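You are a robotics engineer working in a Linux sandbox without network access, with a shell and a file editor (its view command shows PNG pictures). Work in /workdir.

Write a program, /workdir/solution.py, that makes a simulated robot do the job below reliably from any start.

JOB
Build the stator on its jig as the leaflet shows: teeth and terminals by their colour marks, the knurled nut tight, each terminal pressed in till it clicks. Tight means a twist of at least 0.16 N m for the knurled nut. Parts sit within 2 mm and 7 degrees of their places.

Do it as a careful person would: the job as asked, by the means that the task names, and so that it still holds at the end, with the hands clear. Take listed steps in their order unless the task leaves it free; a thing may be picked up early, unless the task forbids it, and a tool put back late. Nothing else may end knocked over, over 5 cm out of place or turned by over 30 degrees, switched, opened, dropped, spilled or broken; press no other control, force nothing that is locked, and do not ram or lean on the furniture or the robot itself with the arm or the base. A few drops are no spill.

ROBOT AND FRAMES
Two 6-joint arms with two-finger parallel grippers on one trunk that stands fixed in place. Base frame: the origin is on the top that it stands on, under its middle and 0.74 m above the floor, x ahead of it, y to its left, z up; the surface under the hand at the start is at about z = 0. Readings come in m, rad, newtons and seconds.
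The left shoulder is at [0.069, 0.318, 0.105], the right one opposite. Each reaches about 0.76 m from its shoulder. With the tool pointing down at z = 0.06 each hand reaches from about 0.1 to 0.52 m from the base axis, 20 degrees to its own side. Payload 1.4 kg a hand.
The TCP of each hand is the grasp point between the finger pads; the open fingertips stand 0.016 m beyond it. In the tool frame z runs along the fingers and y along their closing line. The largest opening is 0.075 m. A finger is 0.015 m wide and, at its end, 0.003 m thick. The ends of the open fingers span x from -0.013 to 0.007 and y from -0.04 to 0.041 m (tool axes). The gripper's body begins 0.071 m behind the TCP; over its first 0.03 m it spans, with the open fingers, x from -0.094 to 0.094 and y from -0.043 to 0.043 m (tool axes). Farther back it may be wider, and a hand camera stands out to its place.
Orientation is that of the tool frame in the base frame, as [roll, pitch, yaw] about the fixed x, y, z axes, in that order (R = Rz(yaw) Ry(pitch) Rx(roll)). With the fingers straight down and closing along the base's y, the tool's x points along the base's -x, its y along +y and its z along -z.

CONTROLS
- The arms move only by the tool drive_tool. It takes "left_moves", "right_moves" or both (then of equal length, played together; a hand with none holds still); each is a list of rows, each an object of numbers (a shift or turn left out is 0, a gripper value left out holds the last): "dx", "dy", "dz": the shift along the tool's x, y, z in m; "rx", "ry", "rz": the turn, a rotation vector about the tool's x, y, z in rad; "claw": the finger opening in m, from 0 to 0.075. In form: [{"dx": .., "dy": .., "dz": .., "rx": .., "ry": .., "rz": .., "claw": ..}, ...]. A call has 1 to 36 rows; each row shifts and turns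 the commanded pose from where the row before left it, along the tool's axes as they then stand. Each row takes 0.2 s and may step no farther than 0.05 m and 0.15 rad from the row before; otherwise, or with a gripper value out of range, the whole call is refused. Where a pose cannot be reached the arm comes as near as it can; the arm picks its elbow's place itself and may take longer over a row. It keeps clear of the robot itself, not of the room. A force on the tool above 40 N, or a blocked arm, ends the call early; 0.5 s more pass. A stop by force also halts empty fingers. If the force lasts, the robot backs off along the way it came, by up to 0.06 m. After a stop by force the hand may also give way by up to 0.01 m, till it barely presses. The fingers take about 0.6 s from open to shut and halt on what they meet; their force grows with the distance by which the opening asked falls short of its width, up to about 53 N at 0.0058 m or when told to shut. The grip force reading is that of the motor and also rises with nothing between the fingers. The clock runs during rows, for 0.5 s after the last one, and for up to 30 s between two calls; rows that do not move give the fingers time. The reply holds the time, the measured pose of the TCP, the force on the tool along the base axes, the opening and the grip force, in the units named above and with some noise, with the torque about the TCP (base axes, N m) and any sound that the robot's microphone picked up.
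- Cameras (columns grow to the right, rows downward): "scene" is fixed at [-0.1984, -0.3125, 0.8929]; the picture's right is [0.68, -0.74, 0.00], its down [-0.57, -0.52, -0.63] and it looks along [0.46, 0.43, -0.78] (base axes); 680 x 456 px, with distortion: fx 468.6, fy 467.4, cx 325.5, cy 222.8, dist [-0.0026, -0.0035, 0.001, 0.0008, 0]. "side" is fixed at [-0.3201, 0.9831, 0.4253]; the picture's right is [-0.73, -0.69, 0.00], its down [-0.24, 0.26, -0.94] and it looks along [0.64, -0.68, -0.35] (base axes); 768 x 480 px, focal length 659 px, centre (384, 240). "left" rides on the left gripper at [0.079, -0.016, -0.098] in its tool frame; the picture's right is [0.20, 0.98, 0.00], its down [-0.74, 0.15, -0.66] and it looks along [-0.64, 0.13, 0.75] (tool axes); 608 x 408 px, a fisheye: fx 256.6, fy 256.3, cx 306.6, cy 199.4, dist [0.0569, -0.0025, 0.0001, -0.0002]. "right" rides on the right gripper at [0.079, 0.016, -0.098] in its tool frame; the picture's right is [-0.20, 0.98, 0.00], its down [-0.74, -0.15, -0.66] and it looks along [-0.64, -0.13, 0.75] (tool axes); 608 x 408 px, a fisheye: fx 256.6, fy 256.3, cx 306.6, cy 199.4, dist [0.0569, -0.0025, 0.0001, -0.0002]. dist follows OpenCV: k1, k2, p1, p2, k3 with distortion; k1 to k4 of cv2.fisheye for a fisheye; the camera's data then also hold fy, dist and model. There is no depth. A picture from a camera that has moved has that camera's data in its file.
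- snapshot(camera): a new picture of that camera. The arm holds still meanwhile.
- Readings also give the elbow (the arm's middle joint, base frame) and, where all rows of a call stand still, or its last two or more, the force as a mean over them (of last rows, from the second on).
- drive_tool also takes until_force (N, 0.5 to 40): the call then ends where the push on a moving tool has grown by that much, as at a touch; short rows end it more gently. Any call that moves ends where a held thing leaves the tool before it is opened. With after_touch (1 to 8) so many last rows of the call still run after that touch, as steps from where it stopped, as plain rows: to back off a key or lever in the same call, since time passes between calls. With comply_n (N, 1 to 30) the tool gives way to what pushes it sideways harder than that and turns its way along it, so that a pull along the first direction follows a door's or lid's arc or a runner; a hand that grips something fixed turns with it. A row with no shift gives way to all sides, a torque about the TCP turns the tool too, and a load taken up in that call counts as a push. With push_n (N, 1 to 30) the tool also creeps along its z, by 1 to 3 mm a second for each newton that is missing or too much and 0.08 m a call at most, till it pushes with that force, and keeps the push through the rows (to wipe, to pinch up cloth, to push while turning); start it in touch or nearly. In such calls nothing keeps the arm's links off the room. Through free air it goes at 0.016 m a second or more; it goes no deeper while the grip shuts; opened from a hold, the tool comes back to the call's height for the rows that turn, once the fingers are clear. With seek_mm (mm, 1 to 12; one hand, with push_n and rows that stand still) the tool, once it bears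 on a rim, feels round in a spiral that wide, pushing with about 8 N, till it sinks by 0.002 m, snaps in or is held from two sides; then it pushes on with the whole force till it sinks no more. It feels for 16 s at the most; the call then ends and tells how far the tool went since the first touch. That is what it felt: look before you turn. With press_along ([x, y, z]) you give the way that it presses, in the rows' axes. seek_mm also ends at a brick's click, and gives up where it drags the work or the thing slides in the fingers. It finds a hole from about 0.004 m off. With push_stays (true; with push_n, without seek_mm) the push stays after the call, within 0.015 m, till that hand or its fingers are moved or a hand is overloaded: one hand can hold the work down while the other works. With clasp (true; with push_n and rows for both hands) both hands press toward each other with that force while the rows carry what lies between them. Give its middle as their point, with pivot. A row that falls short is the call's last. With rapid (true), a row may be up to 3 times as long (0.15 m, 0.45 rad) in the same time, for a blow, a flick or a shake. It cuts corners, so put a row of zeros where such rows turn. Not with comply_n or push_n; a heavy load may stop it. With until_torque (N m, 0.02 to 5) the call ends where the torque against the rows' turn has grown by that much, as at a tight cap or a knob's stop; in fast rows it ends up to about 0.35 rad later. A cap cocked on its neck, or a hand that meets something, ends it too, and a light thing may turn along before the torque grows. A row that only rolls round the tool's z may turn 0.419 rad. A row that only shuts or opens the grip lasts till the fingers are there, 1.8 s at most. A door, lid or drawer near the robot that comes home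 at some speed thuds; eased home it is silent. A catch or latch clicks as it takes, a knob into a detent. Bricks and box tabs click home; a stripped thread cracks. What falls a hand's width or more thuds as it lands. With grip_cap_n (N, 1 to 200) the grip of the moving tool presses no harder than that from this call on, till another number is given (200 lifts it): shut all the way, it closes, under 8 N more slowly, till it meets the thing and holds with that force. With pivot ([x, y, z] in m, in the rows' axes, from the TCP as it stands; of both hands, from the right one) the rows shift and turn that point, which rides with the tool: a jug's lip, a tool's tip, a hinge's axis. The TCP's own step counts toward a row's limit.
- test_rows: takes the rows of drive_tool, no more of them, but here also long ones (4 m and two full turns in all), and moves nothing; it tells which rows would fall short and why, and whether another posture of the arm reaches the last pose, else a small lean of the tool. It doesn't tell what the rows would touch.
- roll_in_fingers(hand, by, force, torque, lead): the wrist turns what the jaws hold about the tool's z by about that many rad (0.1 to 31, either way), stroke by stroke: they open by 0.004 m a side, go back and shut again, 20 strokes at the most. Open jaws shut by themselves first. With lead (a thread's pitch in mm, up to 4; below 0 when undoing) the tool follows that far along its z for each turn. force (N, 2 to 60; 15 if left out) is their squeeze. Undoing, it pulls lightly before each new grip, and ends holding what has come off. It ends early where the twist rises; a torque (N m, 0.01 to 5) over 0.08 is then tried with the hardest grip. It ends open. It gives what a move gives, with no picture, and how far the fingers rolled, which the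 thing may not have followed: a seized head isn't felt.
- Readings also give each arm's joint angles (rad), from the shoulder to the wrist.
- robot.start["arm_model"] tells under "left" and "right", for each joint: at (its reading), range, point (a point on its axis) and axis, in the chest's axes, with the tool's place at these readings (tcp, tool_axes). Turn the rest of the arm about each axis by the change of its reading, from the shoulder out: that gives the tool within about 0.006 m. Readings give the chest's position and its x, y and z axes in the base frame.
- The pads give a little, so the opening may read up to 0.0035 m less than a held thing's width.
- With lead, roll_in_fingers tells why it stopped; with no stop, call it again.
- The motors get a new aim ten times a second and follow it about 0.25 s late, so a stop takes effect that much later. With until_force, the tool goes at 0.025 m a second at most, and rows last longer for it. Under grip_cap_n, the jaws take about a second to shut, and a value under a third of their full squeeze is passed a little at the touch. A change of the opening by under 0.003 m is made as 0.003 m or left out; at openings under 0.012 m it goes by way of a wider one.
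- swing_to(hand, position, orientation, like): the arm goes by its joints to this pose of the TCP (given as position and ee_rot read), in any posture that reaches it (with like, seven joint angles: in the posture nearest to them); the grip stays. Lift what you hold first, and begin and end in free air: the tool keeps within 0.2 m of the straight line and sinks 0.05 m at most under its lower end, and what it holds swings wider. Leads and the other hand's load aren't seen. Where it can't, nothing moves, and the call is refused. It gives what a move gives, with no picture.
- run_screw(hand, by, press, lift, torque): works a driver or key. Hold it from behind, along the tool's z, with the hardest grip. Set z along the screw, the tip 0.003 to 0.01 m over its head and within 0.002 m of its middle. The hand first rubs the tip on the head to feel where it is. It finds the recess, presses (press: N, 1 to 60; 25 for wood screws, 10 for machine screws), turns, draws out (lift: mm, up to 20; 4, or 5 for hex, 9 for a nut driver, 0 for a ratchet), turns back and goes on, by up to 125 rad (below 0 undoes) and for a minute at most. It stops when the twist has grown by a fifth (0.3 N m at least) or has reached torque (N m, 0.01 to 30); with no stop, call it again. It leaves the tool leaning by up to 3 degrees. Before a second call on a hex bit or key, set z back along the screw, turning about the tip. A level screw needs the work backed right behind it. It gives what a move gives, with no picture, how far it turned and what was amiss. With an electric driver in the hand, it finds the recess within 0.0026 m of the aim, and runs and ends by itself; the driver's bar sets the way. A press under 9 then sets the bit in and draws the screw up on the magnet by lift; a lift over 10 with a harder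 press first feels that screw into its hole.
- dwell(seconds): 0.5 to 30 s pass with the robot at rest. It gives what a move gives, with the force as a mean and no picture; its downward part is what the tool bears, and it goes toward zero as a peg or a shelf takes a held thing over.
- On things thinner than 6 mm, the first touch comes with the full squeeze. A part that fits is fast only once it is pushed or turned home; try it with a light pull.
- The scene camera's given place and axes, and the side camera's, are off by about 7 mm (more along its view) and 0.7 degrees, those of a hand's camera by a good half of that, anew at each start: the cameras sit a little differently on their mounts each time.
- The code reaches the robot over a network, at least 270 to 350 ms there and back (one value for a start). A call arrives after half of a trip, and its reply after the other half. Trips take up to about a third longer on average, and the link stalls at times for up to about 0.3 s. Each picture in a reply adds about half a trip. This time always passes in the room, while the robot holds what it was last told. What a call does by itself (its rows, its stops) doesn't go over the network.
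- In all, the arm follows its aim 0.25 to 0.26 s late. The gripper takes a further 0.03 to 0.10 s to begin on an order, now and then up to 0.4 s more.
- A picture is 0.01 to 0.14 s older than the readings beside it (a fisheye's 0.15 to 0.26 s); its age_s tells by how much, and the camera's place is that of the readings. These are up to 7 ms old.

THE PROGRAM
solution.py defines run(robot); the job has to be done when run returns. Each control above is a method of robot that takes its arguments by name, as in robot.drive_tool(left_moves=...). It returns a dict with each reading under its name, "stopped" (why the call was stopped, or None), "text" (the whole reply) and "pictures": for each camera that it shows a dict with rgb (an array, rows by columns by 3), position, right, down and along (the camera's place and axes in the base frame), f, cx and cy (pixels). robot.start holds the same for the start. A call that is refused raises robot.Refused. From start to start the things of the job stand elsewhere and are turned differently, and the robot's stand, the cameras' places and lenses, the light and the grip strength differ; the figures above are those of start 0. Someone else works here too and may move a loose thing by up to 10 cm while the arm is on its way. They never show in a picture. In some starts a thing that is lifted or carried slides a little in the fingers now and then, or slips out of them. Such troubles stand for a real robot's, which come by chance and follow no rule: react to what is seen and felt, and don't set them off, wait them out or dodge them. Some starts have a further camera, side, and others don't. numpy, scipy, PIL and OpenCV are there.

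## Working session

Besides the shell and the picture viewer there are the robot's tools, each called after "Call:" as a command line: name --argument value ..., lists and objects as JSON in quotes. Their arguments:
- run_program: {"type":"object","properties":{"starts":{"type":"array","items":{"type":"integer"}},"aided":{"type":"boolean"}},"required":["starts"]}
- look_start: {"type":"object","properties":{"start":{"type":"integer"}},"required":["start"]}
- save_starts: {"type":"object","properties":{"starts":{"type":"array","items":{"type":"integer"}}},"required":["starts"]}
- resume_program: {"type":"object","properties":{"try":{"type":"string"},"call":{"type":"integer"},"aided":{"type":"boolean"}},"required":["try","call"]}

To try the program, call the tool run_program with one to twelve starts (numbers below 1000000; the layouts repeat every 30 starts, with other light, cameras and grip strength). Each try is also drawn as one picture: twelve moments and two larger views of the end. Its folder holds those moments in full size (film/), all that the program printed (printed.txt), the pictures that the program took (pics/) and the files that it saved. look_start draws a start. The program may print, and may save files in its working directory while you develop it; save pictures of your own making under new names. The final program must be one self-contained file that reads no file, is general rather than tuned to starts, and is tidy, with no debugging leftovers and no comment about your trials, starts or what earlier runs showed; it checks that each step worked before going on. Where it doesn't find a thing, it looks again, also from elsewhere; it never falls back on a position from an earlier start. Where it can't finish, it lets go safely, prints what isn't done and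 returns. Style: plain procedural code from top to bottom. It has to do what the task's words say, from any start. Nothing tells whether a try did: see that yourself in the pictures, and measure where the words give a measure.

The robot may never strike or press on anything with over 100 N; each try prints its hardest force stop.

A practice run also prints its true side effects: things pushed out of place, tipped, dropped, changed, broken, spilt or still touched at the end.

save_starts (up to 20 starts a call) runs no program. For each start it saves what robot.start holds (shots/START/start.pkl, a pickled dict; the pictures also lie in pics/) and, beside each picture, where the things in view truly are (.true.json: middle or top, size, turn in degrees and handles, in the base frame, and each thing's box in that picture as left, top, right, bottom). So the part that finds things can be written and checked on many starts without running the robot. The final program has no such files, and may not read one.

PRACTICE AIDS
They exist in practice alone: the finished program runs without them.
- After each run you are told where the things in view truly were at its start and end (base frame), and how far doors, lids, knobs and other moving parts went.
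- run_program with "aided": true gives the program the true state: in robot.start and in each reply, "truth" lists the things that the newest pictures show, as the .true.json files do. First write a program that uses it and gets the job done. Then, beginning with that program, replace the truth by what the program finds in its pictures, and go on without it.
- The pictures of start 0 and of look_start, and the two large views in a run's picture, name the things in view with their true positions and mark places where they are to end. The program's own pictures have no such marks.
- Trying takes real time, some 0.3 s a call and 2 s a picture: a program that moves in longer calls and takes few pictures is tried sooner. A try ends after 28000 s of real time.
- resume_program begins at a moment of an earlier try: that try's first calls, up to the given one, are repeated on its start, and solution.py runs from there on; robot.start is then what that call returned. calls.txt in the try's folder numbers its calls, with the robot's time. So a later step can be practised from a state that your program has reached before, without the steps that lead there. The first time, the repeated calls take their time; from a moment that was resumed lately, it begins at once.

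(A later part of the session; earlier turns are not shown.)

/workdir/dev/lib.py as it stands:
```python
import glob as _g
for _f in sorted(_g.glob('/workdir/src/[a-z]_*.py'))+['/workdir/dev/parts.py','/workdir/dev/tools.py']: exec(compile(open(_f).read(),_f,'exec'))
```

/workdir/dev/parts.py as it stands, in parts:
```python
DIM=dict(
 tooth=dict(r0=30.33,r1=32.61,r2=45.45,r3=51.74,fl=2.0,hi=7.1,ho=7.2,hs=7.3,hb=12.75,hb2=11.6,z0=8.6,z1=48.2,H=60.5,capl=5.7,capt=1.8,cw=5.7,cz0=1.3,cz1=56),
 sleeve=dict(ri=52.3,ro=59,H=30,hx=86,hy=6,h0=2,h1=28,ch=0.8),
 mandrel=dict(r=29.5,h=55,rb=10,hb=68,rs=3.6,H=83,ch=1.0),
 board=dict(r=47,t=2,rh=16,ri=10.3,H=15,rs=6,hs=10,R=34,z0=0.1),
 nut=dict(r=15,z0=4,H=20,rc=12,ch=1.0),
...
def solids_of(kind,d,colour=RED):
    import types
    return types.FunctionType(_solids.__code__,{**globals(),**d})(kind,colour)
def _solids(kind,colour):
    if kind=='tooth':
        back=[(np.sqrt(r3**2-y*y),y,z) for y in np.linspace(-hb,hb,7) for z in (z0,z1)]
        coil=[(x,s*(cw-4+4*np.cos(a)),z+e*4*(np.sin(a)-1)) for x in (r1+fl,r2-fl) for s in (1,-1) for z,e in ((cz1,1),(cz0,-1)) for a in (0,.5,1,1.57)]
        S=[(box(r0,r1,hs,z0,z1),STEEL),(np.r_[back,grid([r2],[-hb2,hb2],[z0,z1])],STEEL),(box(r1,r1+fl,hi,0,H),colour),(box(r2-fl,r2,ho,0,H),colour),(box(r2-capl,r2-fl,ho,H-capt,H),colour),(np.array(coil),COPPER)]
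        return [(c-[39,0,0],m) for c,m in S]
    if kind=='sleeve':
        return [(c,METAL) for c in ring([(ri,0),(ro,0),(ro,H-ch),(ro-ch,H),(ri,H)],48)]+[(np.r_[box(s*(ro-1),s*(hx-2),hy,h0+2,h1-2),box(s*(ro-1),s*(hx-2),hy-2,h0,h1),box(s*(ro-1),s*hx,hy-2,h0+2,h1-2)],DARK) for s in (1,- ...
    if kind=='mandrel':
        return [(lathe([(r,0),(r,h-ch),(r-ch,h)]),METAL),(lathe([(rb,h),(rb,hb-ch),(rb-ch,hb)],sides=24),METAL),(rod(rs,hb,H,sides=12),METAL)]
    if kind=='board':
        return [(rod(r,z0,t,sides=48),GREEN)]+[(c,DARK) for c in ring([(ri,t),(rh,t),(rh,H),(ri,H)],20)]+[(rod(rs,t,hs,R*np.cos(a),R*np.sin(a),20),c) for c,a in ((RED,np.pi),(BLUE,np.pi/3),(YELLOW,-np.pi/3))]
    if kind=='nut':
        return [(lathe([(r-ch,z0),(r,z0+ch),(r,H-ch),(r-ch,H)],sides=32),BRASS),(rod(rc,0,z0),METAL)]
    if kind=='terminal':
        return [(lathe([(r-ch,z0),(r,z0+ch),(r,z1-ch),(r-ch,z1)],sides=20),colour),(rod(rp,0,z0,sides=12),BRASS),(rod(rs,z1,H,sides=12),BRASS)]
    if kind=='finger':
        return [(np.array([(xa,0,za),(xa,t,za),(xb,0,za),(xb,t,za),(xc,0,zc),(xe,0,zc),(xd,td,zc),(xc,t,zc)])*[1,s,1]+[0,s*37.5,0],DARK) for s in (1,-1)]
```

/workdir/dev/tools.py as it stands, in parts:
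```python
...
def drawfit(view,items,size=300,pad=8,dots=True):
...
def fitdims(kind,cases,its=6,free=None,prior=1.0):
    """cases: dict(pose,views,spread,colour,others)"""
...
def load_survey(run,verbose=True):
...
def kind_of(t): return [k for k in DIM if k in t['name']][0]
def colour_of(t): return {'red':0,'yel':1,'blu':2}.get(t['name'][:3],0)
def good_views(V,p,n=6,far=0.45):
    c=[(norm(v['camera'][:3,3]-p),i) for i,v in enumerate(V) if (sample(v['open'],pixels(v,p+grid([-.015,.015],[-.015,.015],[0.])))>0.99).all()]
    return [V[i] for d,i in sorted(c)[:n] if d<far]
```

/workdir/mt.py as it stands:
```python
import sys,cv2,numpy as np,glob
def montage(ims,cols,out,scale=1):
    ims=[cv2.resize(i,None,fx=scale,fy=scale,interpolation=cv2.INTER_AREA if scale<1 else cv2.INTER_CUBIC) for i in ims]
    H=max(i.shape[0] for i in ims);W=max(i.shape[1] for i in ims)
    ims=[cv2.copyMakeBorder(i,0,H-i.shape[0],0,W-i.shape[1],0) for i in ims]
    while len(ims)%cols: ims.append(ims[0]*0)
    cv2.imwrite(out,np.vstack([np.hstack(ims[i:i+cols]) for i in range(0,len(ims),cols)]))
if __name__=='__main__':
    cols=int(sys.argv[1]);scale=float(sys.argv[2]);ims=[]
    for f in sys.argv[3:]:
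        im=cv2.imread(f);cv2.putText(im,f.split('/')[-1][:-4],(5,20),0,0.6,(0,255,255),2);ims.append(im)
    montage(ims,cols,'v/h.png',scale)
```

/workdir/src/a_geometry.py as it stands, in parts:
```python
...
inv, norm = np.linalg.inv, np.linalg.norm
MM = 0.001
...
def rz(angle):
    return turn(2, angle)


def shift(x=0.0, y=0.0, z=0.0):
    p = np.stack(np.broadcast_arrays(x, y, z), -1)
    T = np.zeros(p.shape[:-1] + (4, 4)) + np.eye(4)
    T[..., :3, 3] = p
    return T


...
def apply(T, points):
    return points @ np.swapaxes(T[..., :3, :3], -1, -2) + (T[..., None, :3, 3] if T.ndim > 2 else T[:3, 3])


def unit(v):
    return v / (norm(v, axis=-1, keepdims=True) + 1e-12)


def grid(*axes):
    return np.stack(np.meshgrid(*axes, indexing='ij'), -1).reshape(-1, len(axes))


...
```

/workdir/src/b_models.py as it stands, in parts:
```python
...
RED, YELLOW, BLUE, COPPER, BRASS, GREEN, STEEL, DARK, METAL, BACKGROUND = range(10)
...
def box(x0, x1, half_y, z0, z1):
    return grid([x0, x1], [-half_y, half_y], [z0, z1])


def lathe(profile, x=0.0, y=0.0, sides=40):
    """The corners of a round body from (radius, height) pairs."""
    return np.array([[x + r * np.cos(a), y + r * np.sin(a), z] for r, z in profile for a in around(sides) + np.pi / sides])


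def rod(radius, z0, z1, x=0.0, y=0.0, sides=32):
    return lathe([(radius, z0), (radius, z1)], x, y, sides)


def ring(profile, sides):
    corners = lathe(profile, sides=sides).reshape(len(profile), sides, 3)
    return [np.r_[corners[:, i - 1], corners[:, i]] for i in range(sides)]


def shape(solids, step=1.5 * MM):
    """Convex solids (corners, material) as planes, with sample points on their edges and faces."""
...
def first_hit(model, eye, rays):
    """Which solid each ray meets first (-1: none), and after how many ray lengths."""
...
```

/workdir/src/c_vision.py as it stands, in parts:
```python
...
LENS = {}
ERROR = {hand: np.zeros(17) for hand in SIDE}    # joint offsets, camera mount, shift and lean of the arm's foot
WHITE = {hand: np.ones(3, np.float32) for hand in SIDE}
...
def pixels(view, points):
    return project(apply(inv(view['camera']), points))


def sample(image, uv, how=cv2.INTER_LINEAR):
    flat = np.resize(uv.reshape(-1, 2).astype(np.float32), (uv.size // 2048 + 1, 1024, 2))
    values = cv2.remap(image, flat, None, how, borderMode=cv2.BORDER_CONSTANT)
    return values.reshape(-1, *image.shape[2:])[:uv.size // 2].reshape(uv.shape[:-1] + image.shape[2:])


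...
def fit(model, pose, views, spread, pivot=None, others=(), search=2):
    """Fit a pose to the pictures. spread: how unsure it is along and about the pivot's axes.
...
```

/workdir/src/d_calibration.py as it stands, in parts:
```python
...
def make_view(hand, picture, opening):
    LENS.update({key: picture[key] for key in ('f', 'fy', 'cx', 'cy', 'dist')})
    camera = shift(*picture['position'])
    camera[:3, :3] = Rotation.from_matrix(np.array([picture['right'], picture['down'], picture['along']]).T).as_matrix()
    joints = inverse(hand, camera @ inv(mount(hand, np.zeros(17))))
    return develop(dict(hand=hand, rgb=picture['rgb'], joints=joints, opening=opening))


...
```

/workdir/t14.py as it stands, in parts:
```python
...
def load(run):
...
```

```bash
cd /workdir && cat >> dev/tools.py <<'EOF'
def quick(run):
    """views, jig, truth in my frame (cached)"""
    f=run+'/quick.pkl'
    if not os.path.exists(f):
        V,jig,T=load_survey(run,False)
        MS={c:shape(solids_of('tooth',DIM['tooth'],c)) for c in range(3)}; A=[];B=[]
        for t in T:
            if 'tooth' not in t['name'] or t['tilt']: continue
            P=shift(*t['centre'][:2])@rz(np.radians(t['yaw']))@shift(-0.002)
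            vs=good_views(V,np.array(t['centre']))
            if len(vs)<2: continue
            Q,s=fit(MS[colour_of(t)],P,vs,[.010,.010,.003,.01,.01,.04],search=3)
            A.append(P[:3,3]);B.append(Q[:3,3])
        A,B=np.array(A),np.array(B)
        x=least_squares(lambda x:(apply(shift(x[0],x[1])@rz(x[2]),A)-B)[:,:2].ravel(),np.zeros(3),loss='cauchy',f_scale=0.002)
        X=shift(*x.x[:2])@rz(x.x[2]); print(run,x.x,np.median(np.abs(x.fun)))
        for t in T: t['centre']=apply(X,np.array(t['centre'])); t['yaw']+=np.degrees(x.x[2])
        pickle.dump((dict(ERROR),dict(WHITE),jig,T),open(f,'wb'))
    E,W,jig,T=pickle.load(open(f,'rb')); ERROR.update(E); WHITE.update(W)
    L=pickle.load(open(run+'/log.pkl','rb'))
    V=[make_view(e['h'],e['pic'],e['r'][e['h']+'_grip_width']) for e in L]
    for v in V: v['lens']=dict(LENS)
    return V,jig,T
RUNS=sorted(glob.glob('/workdir/runs/00[89]*'),key=lambda r:int(r.split('start')[1]))
EOF
cat > t21.py <<'EOF'
exec(open('dev/lib.py').read())
for run in RUNS[int(sys.argv[1])::2]:
    V,jig,T=quick(run); print(run,LENS)
EOF
export OMP_NUM_THREADS=1 OPENBLAS_NUM_THREADS=1; time (python3 t21.py 0 & python3 t21.py 1; wait)
```

```text
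/workdir/runs/008_start1 [-0.0131  0.0055  0.003 ] 0.0010511901544762899
/workdir/runs/008_start1 {'f': 256.6, 'fy': 256.3, 'cx': 306.6, 'cy': 199.4, 'dist': array([ 0.0569, -0.0025,  0.0001, -0.0002])}
/workdir/runs/008_start3 [-0.0065  0.0014  0.0013] 0.0005830853611980685
/workdir/runs/008_start3 {'f': 256.6, 'fy': 256.3, 'cx': 306.6, 'cy': 199.4, 'dist': array([ 0.0569, -0.0025,  0.0001, -0.0002])}
/workdir/runs/008_start6 [-0.0012  0.0006 -0.0047] 0.0008377636874389305
/workdir/runs/008_start6 {'f': 256.6, 'fy': 256.3, 'cx': 306.6, 'cy': 199.4, 'dist': array([ 0.0569, -0.0025,  0.0001, -0.0002])}
/workdir/runs/009_start8 [-0.0173  0.0006 -0.0171] 0.0005418072894321432
/workdir/runs/009_start8 {'f': 256.6, 'fy': 256.3, 'cx': 306.6, 'cy': 199.4, 'dist': array([ 0.0569, -0.0025,  0.0001, -0.0002])}
/workdir/runs/009_start12 [-0.0076  0.0037 -0.0075] 0.0005287609953618794
/workdir/runs/009_start12 {'f': 256.6, 'fy': 256.3, 'cx': 306.6, 'cy': 199.4, 'dist': array([ 0.0569, -0.0025,  0.0001, -0.0002])}
/workdir/runs/009_start14 [ 0.0016 -0.0039  0.0412] 0.00096891294231332
/workdir/runs/009_start14 {'f': 256.6, 'fy': 256.3, 'cx': 306.6, 'cy': 199.4, 'dist': array([ 0.0569, -0.0025,  0.0001, -0.0002])}
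/workdir/runs/009_start16 [-0.0002 -0.0009 -0.0179] 0.0005341342421540107
/workdir/runs/009_start16 {'f': 256.6, 'fy': 256.3, 'cx': 306.6, 'cy': 199.4, 'dist': array([ 0.0569, -0.0025,  0.0001, -0.0002])}
/workdir/runs/009_start19 [-0.002  -0.0031  0.012 ] 0.0005750576515018702
/workdir/runs/009_start19 {'f': 256.6, 'fy': 256.3, 'cx': 306.6, 'cy': 199.4, 'dist': array([ 0.0569, -0.0025,  0.0001, -0.0002])}
/workdir/runs/009_start0 [0.0097 0.0016 0.0173] 0.0005553836272225443
/workdir/runs/009_start0 {'f': 256.6, 'fy': 256.3, 'cx': 306.6, 'cy': 199.4, 'dist': array([ 0.0569, -0.0025,  0.0001, -0.0002])}
/workdir/runs/009_start2 [-0.0066 -0.0053  0.0468] 0.0005694374400599667
/workdir/runs/009_start2 {'f': 256.6, 'fy': 256.3, 'cx': 306.6, 'cy': 199.4, 'dist': array([ 0.0569, -0.0025,  0.0001, -0.0002])}
/workdir/runs/008_start4 [-0.0004 -0.0044  0.038 ] 0.0004409187190374461
/workdir/runs/008_start4 {'f': 256.6, 'fy': 256.3, 'cx': 306.6, 'cy': 199.4, 'dist': array([ 0.0569, -0.0025,  0.0001, -0.0002])}
/workdir/runs/009_start7 [-0.01    0.0015 -0.0229] 0.0009821674149680208
/workdir/runs/009_start7 {'f': 256.6, 'fy': 256.3, 'cx': 306.6, 'cy': 199.4, 'dist': array([ 0.0569, -0.0025,  0.0001, -0.0002])}
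/workdir/runs/009_start10 [-0.0072  0.0035 -0.0056] 0.0007904832268027934
/workdir/runs/009_start10 {'f': 256.6, 'fy': 256.3, 'cx': 306.6, 'cy': 199.4, 'dist': array([ 0.0569, -0.0025,  0.0001, -0.0002])}
/workdir/runs/009_start13 [-0.0009 -0.0005  0.0049] 0.0005106602684578077
/workdir/runs/009_start13 {'f': 256.6, 'fy': 256.3, 'cx': 306.6, 'cy': 199.4, 'dist': array([ 0.0569, -0.0025,  0.0001, -0.0002])}
/workdir/runs/009_start15 [ 0.0002 -0.0006 -0.0294] 0.0010510626732241624
/workdir/runs/009_start15 {'f': 256.6, 'fy': 256.3, 'cx': 306.6, 'cy': 199.4, 'dist': array([ 0.0569, -0.0025,  0.0001, -0.0002])}
/workdir/runs/009_start17 [-0.0032  0.0006 -0.0106] 0.001004608076842814
/workdir/runs/009_start17 {'f': 256.6, 'fy': 256.3, 'cx': 306.6, 'cy': 199.4, 'dist': array([ 0.0569, -0.0025,  0.0001, -0.0002])}
real	0m28.792s
user	0m52.090s
sys	0m1.208s
```

```bash
cd /workdir && cat > t22.py <<'EOF'
exec(open('dev/lib.py').read())
kinds=sys.argv[1:]
C={k:[] for k in kinds}
for run in RUNS:
    V,jig,T=quick(run)
    for t in T:
        k=kind_of(t)
        if k in C and not t['tilt']:
            vs=good_views(V,np.array(t['centre']),5,0.36)
            if len(vs)>=2: C[k].append(dict(pose=shift(*t['centre'][:2])@rz(np.radians(t['yaw'])),views=vs,spread=[.002,.002,.001,.004,.004,.02],anchor=1))
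for k in kinds:
    d=fitdims(k,C[k],its=7,prior=0.3)
    montage([drawfit(c['views'][j],[(c['model'],c['pose'])],size=300) for c in C[k][:6] for j in range(2)],6,f'v/{k}.png')
EOF
export OMP_NUM_THREADS=1 OPENBLAS_NUM_THREADS=1; time (python3 t22.py sleeve nut & python3 t22.py mandrel board; wait); python3 mt.py 1 1 v/sleeve.png v/mandrel.png v/board.png v/nut.png
```

```text
mandrel 15 rms 0.453 sup [0.3  0.48] {'r': 29.28, 'h': 52.22, 'rb': 11.3, 'hb': 66.04, 'rs': 3.25, 'H': 80.87, 'ch': 1.51}
   sd {'r': 0.04, 'h': 0.45, 'rb': 0.39, 'hb': 0.49, 'rs': 0.09, 'H': 0.2, 'ch': 0.48}
board 10 rms 0.473 sup [0.15 0.23] {'r': 46.58, 't': 2.27, 'rh': 18.0, 'ri': 10.24, 'H': 16.83, 'rs': 10.6, 'hs': 10.21, 'R': 34.14, 'z0': 0.65}
   sd {'r': 0.1, 't': 0.58, 'rh': 0.08, 'ri': 1.76, 'H': 0.57, 'rs': 0.2, 'hs': 0.63, 'R': 0.24, 'z0': 0.56}
sleeve 10 rms 0.506 sup [0.26 0.31] {'ri': 53.64, 'ro': 59.08, 'H': 29.4, 'hx': 86.05, 'hy': 7.11, 'h0': 5.94, 'h1': 29.61, 'ch': 3.2}
   sd {'ri': 0.09, 'ro': 0.08, 'H': 0.2, 'hx': 0.13, 'hy': 0.06, 'h0': 0.2, 'h1': 0.16, 'ch': 0.18}
nut 9 rms 0.419 sup [0.28 0.56] {'r': 14.22, 'z0': 4.96, 'H': 21.06, 'rc': 11.11, 'ch': 1.54}
   sd {'r': 0.07, 'z0': 0.96, 'H': 0.92, 'rc': 0.35, 'ch': 0.85}
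real	1m47.067s
user	2m9.389s
sys	0m14.361s
```

View /workdir/v/h.png

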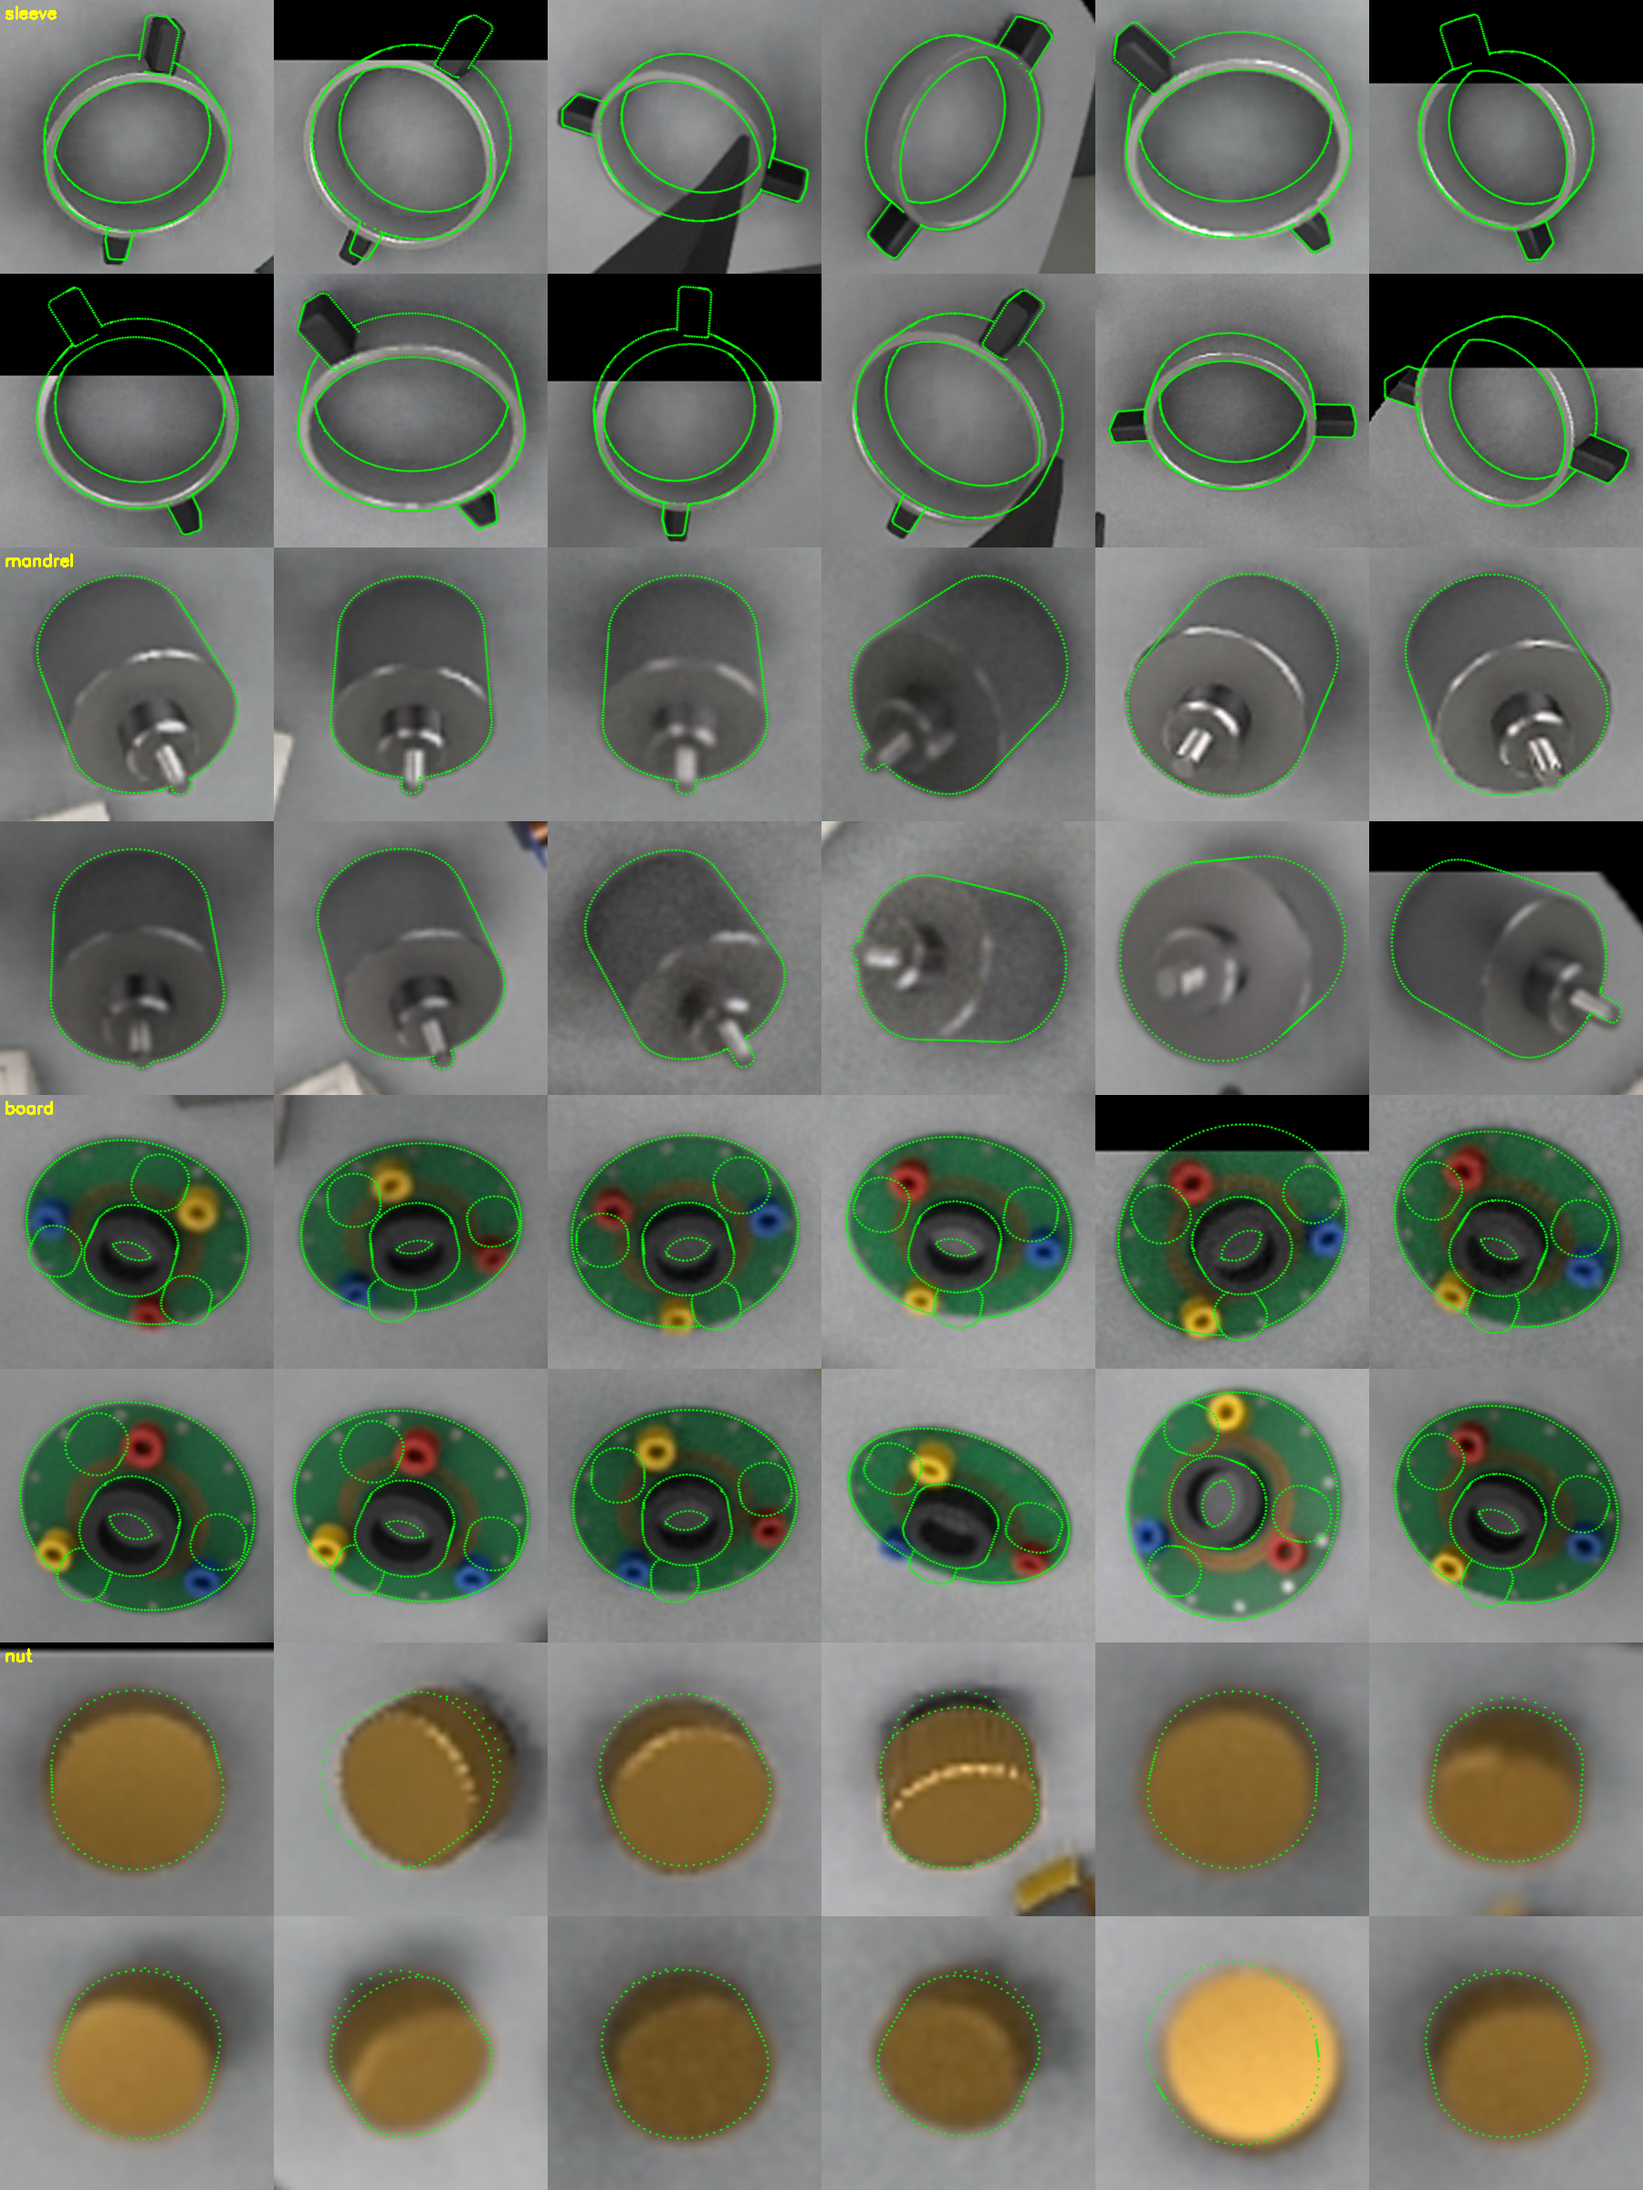

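```bash
cd /workdir && python3 - <<'EOF'
s=open('dev/parts.py').read()
s=s.replace("sleeve=dict(ri=52.3,ro=59,H=30,hx=86,hy=6,h0=2,h1=28,ch=0.8)","sleeve=dict(ri=52.5,ro=59,H=30,hx=86,hy=7,h0=6,h1=30,ch=1.0)")
s=s.replace("mandrel=dict(r=29.5,h=55,rb=10,hb=68,rs=3.6,H=83,ch=1.0)","mandrel=dict(r=29.4,h=53,rb=11.3,hb=66,rs=3.6,H=82,ch=1.5)")
s=s.replace("board=dict(r=47,t=2,rh=16,ri=10.3,H=15,rs=6,hs=10,R=34,z0=0.1)","board=dict(r=47,t=2,rh=18,ri=12,H=15,rs=6,hs=10,R=34,z0=0.1)")
s=s.replace("(lathe([(r,0),(r,h-ch),(r-ch,h)]),METAL),(lathe([(rb,h),(rb,hb-ch),(rb-ch,hb)],sides=24),METAL),(rod(rs,hb,H,sides=12),METAL)","(lathe([(r,0),(r,h-ch),(r-ch,h)]),STEEL),(lathe([(rb,h),(rb,hb-ch),(rb-ch,hb)],sides=24),METAL),(rod(rs,hb,H,sides=12),METAL)")
open('dev/parts.py','w').write(s)
s=open('t22.py').read()
s=s.replace("rz(np.radians(t['yaw']))","rz(np.radians(t['yaw']+(float(os.environ.get('OFF',0)) if k=='board' else 0)))").replace("C[k][:6] for j in range(2)],6","C[k][:3] for j in range(2)],6").replace("size=300","size=260").replace("its=7","its=5")
open('t22.py','w').write(s)
EOF
export OMP_NUM_THREADS=1 OPENBLAS_NUM_THREADS=1; time (OFF=90 python3 t22.py board & python3 t22.py mandrel; wait); python3 - <<'EOF'
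import cv2,numpy as np
a=cv2.imread('/workdir/v/board.png');b=cv2.imread('/workdir/v/mandrel.png')
def crop(f,x,y,w,h,s): return cv2.resize(cv2.imread(f)[y:y+h,x:x+w],None,fx=s,fy=s,interpolation=cv2.INTER_CUBIC)
c=np.hstack([crop('/workdir/runs/007_start0/pics/038_right.png',160,0,260,130,3),crop('/workdir/runs/007_start0/pics/058_right.png',175,15,156,78,5)])
cv2.imwrite('/workdir/v/h.png',np.vstack([a,b,c]))
EOF
```

```text
mandrel 15 rms 0.475 sup [0.29 0.42] {'r': 29.13, 'h': 50.86, 'rb': 11.21, 'hb': 63.91, 'rs': 3.33, 'H': 81.01, 'ch': -0.26}
   sd {'r': 0.06, 'h': 0.13, 'rb': 0.06, 'hb': 0.17, 'rs': 0.07, 'H': 0.19, 'ch': 0.07}
board 10 rms 0.463 sup [0.23 0.38] {'r': 46.39, 't': 3.11, 'rh': 18.22, 'ri': 12.12, 'H': 16.57, 'rs': 6.74, 'hs': 12.5, 'R': 34.98, 'z0': 0.6}
   sd {'r': 0.09, 't': 0.56, 'rh': 0.08, 'ri': 1.75, 'H': 0.54, 'rs': 0.04, 'hs': 0.54, 'R': 0.07, 'z0': 0.55}
real	0m19.887s
user	0m21.355s
sys	0m4.189s
```

View /workdir/v/h.png

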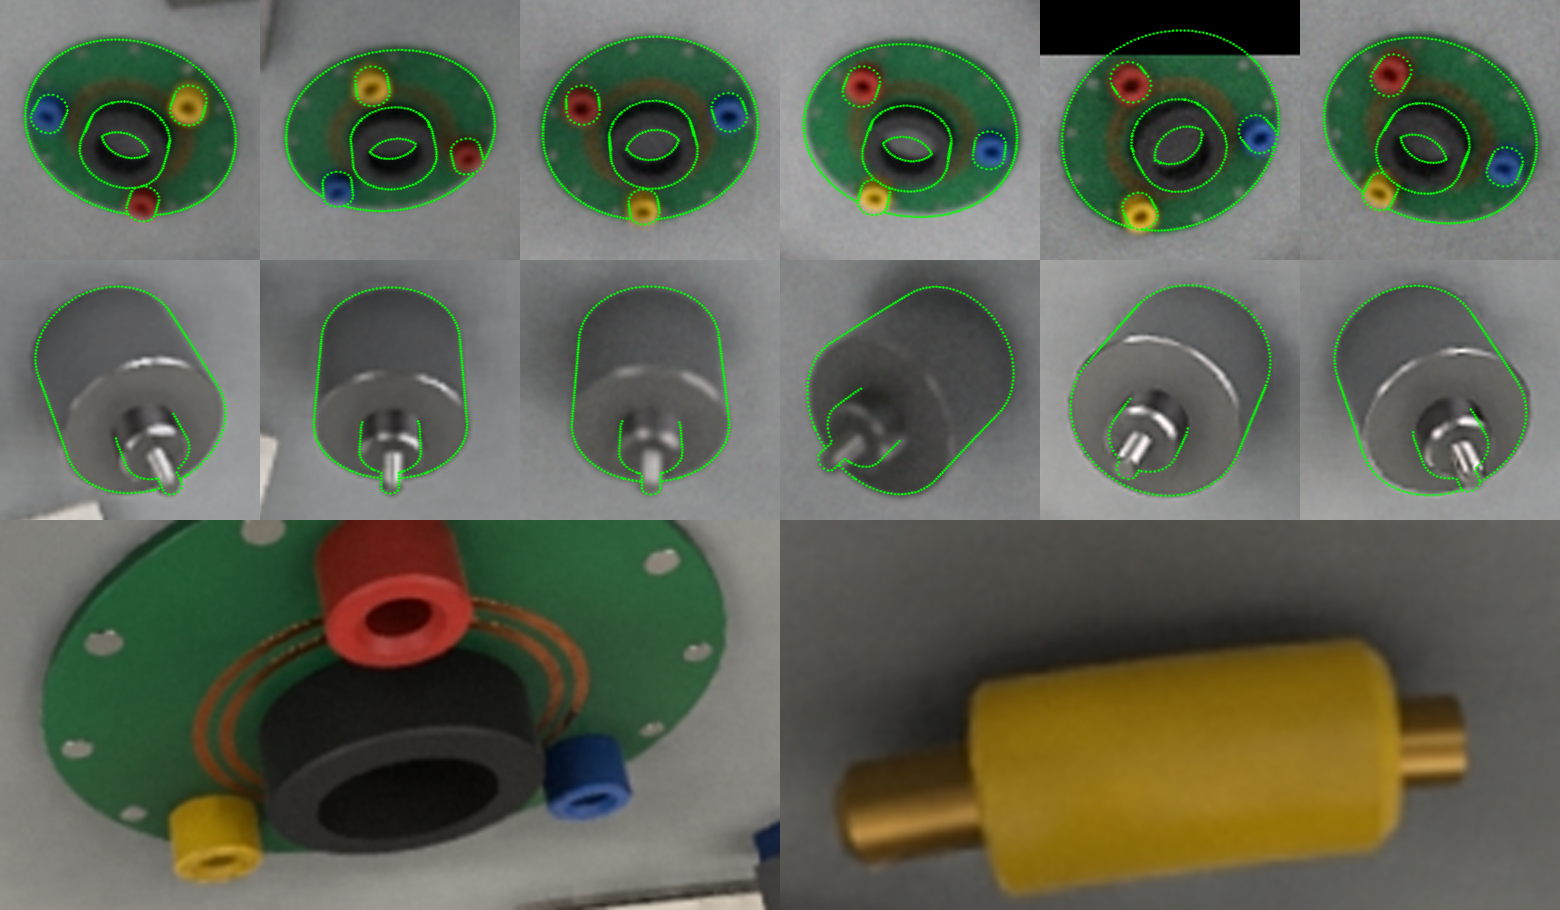

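```bash
cd /workdir && python3 - <<'EOF'
s=open('src/b_models.py').read()
s+='''
SIGHT_LINES = unit(grid(*[np.arange(-2, 3)] * 3)[np.abs(grid(*[np.arange(-2, 3)] * 3)).max(1) == 2])


def part(solids, step=1.5 * MM, count=260):
    """A shape with a few points on its outside, and how much of each shows along every line of sight."""
    model = shape(solids, step)
    planes, lifted = model['planes'], model['skin'] + 0.2 * MM * model['normals']
    bare = np.nonzero((np.einsum('spk,nk->nsp', planes[..., :3], lifted) + planes[..., 3]).max(2).min(1) > 0)[0]
    bare = np.random.default_rng(0).permutation(bare)
    share = np.minimum(1, count / 3 / np.bincount(model['paint'][bare]).clip(1))[model['paint'][bare]]
    chosen = np.random.default_rng(1).random(len(bare)) < share
    bare, area = bare[chosen], model['patch'] / share[chosen]
    dots, normals = model['skin'][bare], model['normals'][bare]
    shows = [area * np.maximum(normals @ line, 0) * (first_hit(model, line, dots - line)[1] > 0.9995) for line in SIGHT_LINES]
    corners = np.concatenate(model['corners'])
    extremes = corners[np.unique((corners @ SIGHT_LINES.T).argmax(0))]
    return dict(model, dots=dots, paint=model['paint'][bare], shows=np.array(shows, np.float32), hull=extremes,
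                outer=np.r_[extremes, dots[::2]], middle=(corners.min(0) + corners.max(0)) / 2)


def tooth(colour):
    """A wound tooth, its foot at the origin and its back toward x."""
    back = [(np.sqrt(51.74 ** 2 - y * y) - 39, y, z) for y in np.linspace(-12.75, 12.75, 7) for z in (8.6, 48.2)]
    coil = [(x, side * (1.7 + 4 * np.cos(a)), z + up * 4 * np.sin(a))
            for x in (-4.4, 4.45) for side in (1, -1) for z, up in ((52, 1), (5.3, -1)) for a in (0, 0.5, 1, 1.57)]
    return part([(box(-8.7, -6.4, 7.3, 8.6, 48.2), STEEL), (np.r_[back, grid([6.45], [-11.6, 11.6], [8.6, 48.2])], STEEL),
                 (box(-6.4, -4.4, 7.1, 0, 60.5), colour), (box(4.45, 6.45, 7.2, 0, 60.5), colour),
                 (box(0.75, 4.45, 7.2, 58.7, 60.5), colour), (coil, COPPER)])


def sleeve():
    handles = [np.r_[box(58 * s, 84 * s, 7, 8, 28), box(58 * s, 84 * s, 5, 6, 30), box(58 * s, 86 * s, 5, 8, 28)] for s in (1, -1)]
    return part([(c, METAL) for c in ring([(52.7, 0), (59, 0), (59, 29), (58, 30), (52.7, 30)], 36)] + [(c, DARK) for c in handles], 3 * MM)


def mandrel():
    return part([(lathe([(29.3, 0), (29.3, 50.5), (28.3, 51.5)]), STEEL),
                 (lathe([(11.4, 51.5), (11.4, 63.5), (10.4, 64.5)], sides=24), METAL), (rod(3.5, 64.5, 82, sides=12), METAL)], 2 * MM)


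SOCKETS = {colour: rz(np.radians(angle)) @ shift(0.035) for colour, angle in ((RED, 180), (YELLOW, -60), (BLUE, 60))}


def board():
    sockets = [(rod(6.75, 2, 11.5, *T[:2, 3] / MM, 20), colour) for colour, T in SOCKETS.items()]
    return part([(rod(46.7, 0, 2, sides=48), GREEN), (rod(18.1, 2, 15.3), DARK)] + sockets)


def nut():
    return part([(lathe([(13.4, 4.5), (14.6, 5.7), (14.6, 19.2), (13.4, 20.4)], sides=32), BRASS), (rod(11.2, 0, 4.5), STEEL)])


def terminal(colour):
    """A terminal, the tip of its long pin at the origin."""
    return part([(lathe([(6, 7), (6, 25.5), (5, 26.5)], sides=20), colour),
                 (lathe([(1.8, 0), (2.5, 0.8), (2.5, 7)], sides=12), BRASS), (rod(2, 26.5, 30, sides=12), BRASS)], 0.8 * MM)
'''
open('src/b_models.py','w').write(s)
EOF
cat > t23.py <<'EOF'
exec(open('dev/lib.py').read())
t=time.time()
for m in (tooth(0),sleeve(),mandrel(),board(),nut(),terminal(0)): print(len(m['dots']),len(m['outer']),len(m['edges']),m['planes'].shape,np.bincount(m['paint']),round(time.time()-t,2))
def ortho(V,P,f):
    A=[];W=[]
    for v in V:
        uv=pixels(v,P); w=(sample(v['open'],uv)>0.99)&(norm(P-v['camera'][:3,3],axis=-1)<0.5)
        A.append(np.where(w,sample(v['image'].mean(2),uv),np.nan))
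    return f(np.array(A))
ims=[]
import warnings; warnings.simplefilter('ignore')
for run in RUNS[:12]:
    V,jig,T=quick(run)
    P=grid(np.arange(0.66,-0.06,-0.004),np.arange(0.7,-0.7,-0.004)+jig[1,3],[0.008]).reshape(-1,350,3)
    ims.append(np.nan_to_num(ortho(V,P,lambda A:np.nanmedian(A,0))).clip(0,255).astype(np.uint8))
montage(ims,3,'v/h.png',1.4)
EOF
python3 t23.py
```

```text
262 151 1172 (6, 18, 4) [92  0  0 78  0  0 92] 0.4
166 127 2636 (38, 18, 4) [ 0  0  0  0  0  0  0 82 84] 0.4
150 122 1652 (3, 82, 4) [ 0  0  0  0  0  0 83  0 67] 0.4
291 189 1328 (5, 50, 4) [42 36 36  0  0 82  0 95] 0.4
139 136 768 (2, 98, 4) [ 0  0  0  0 88  0 51] 0.4
131 122 860 (3, 42, 4) [88  0  0  0 43] 0.4
```

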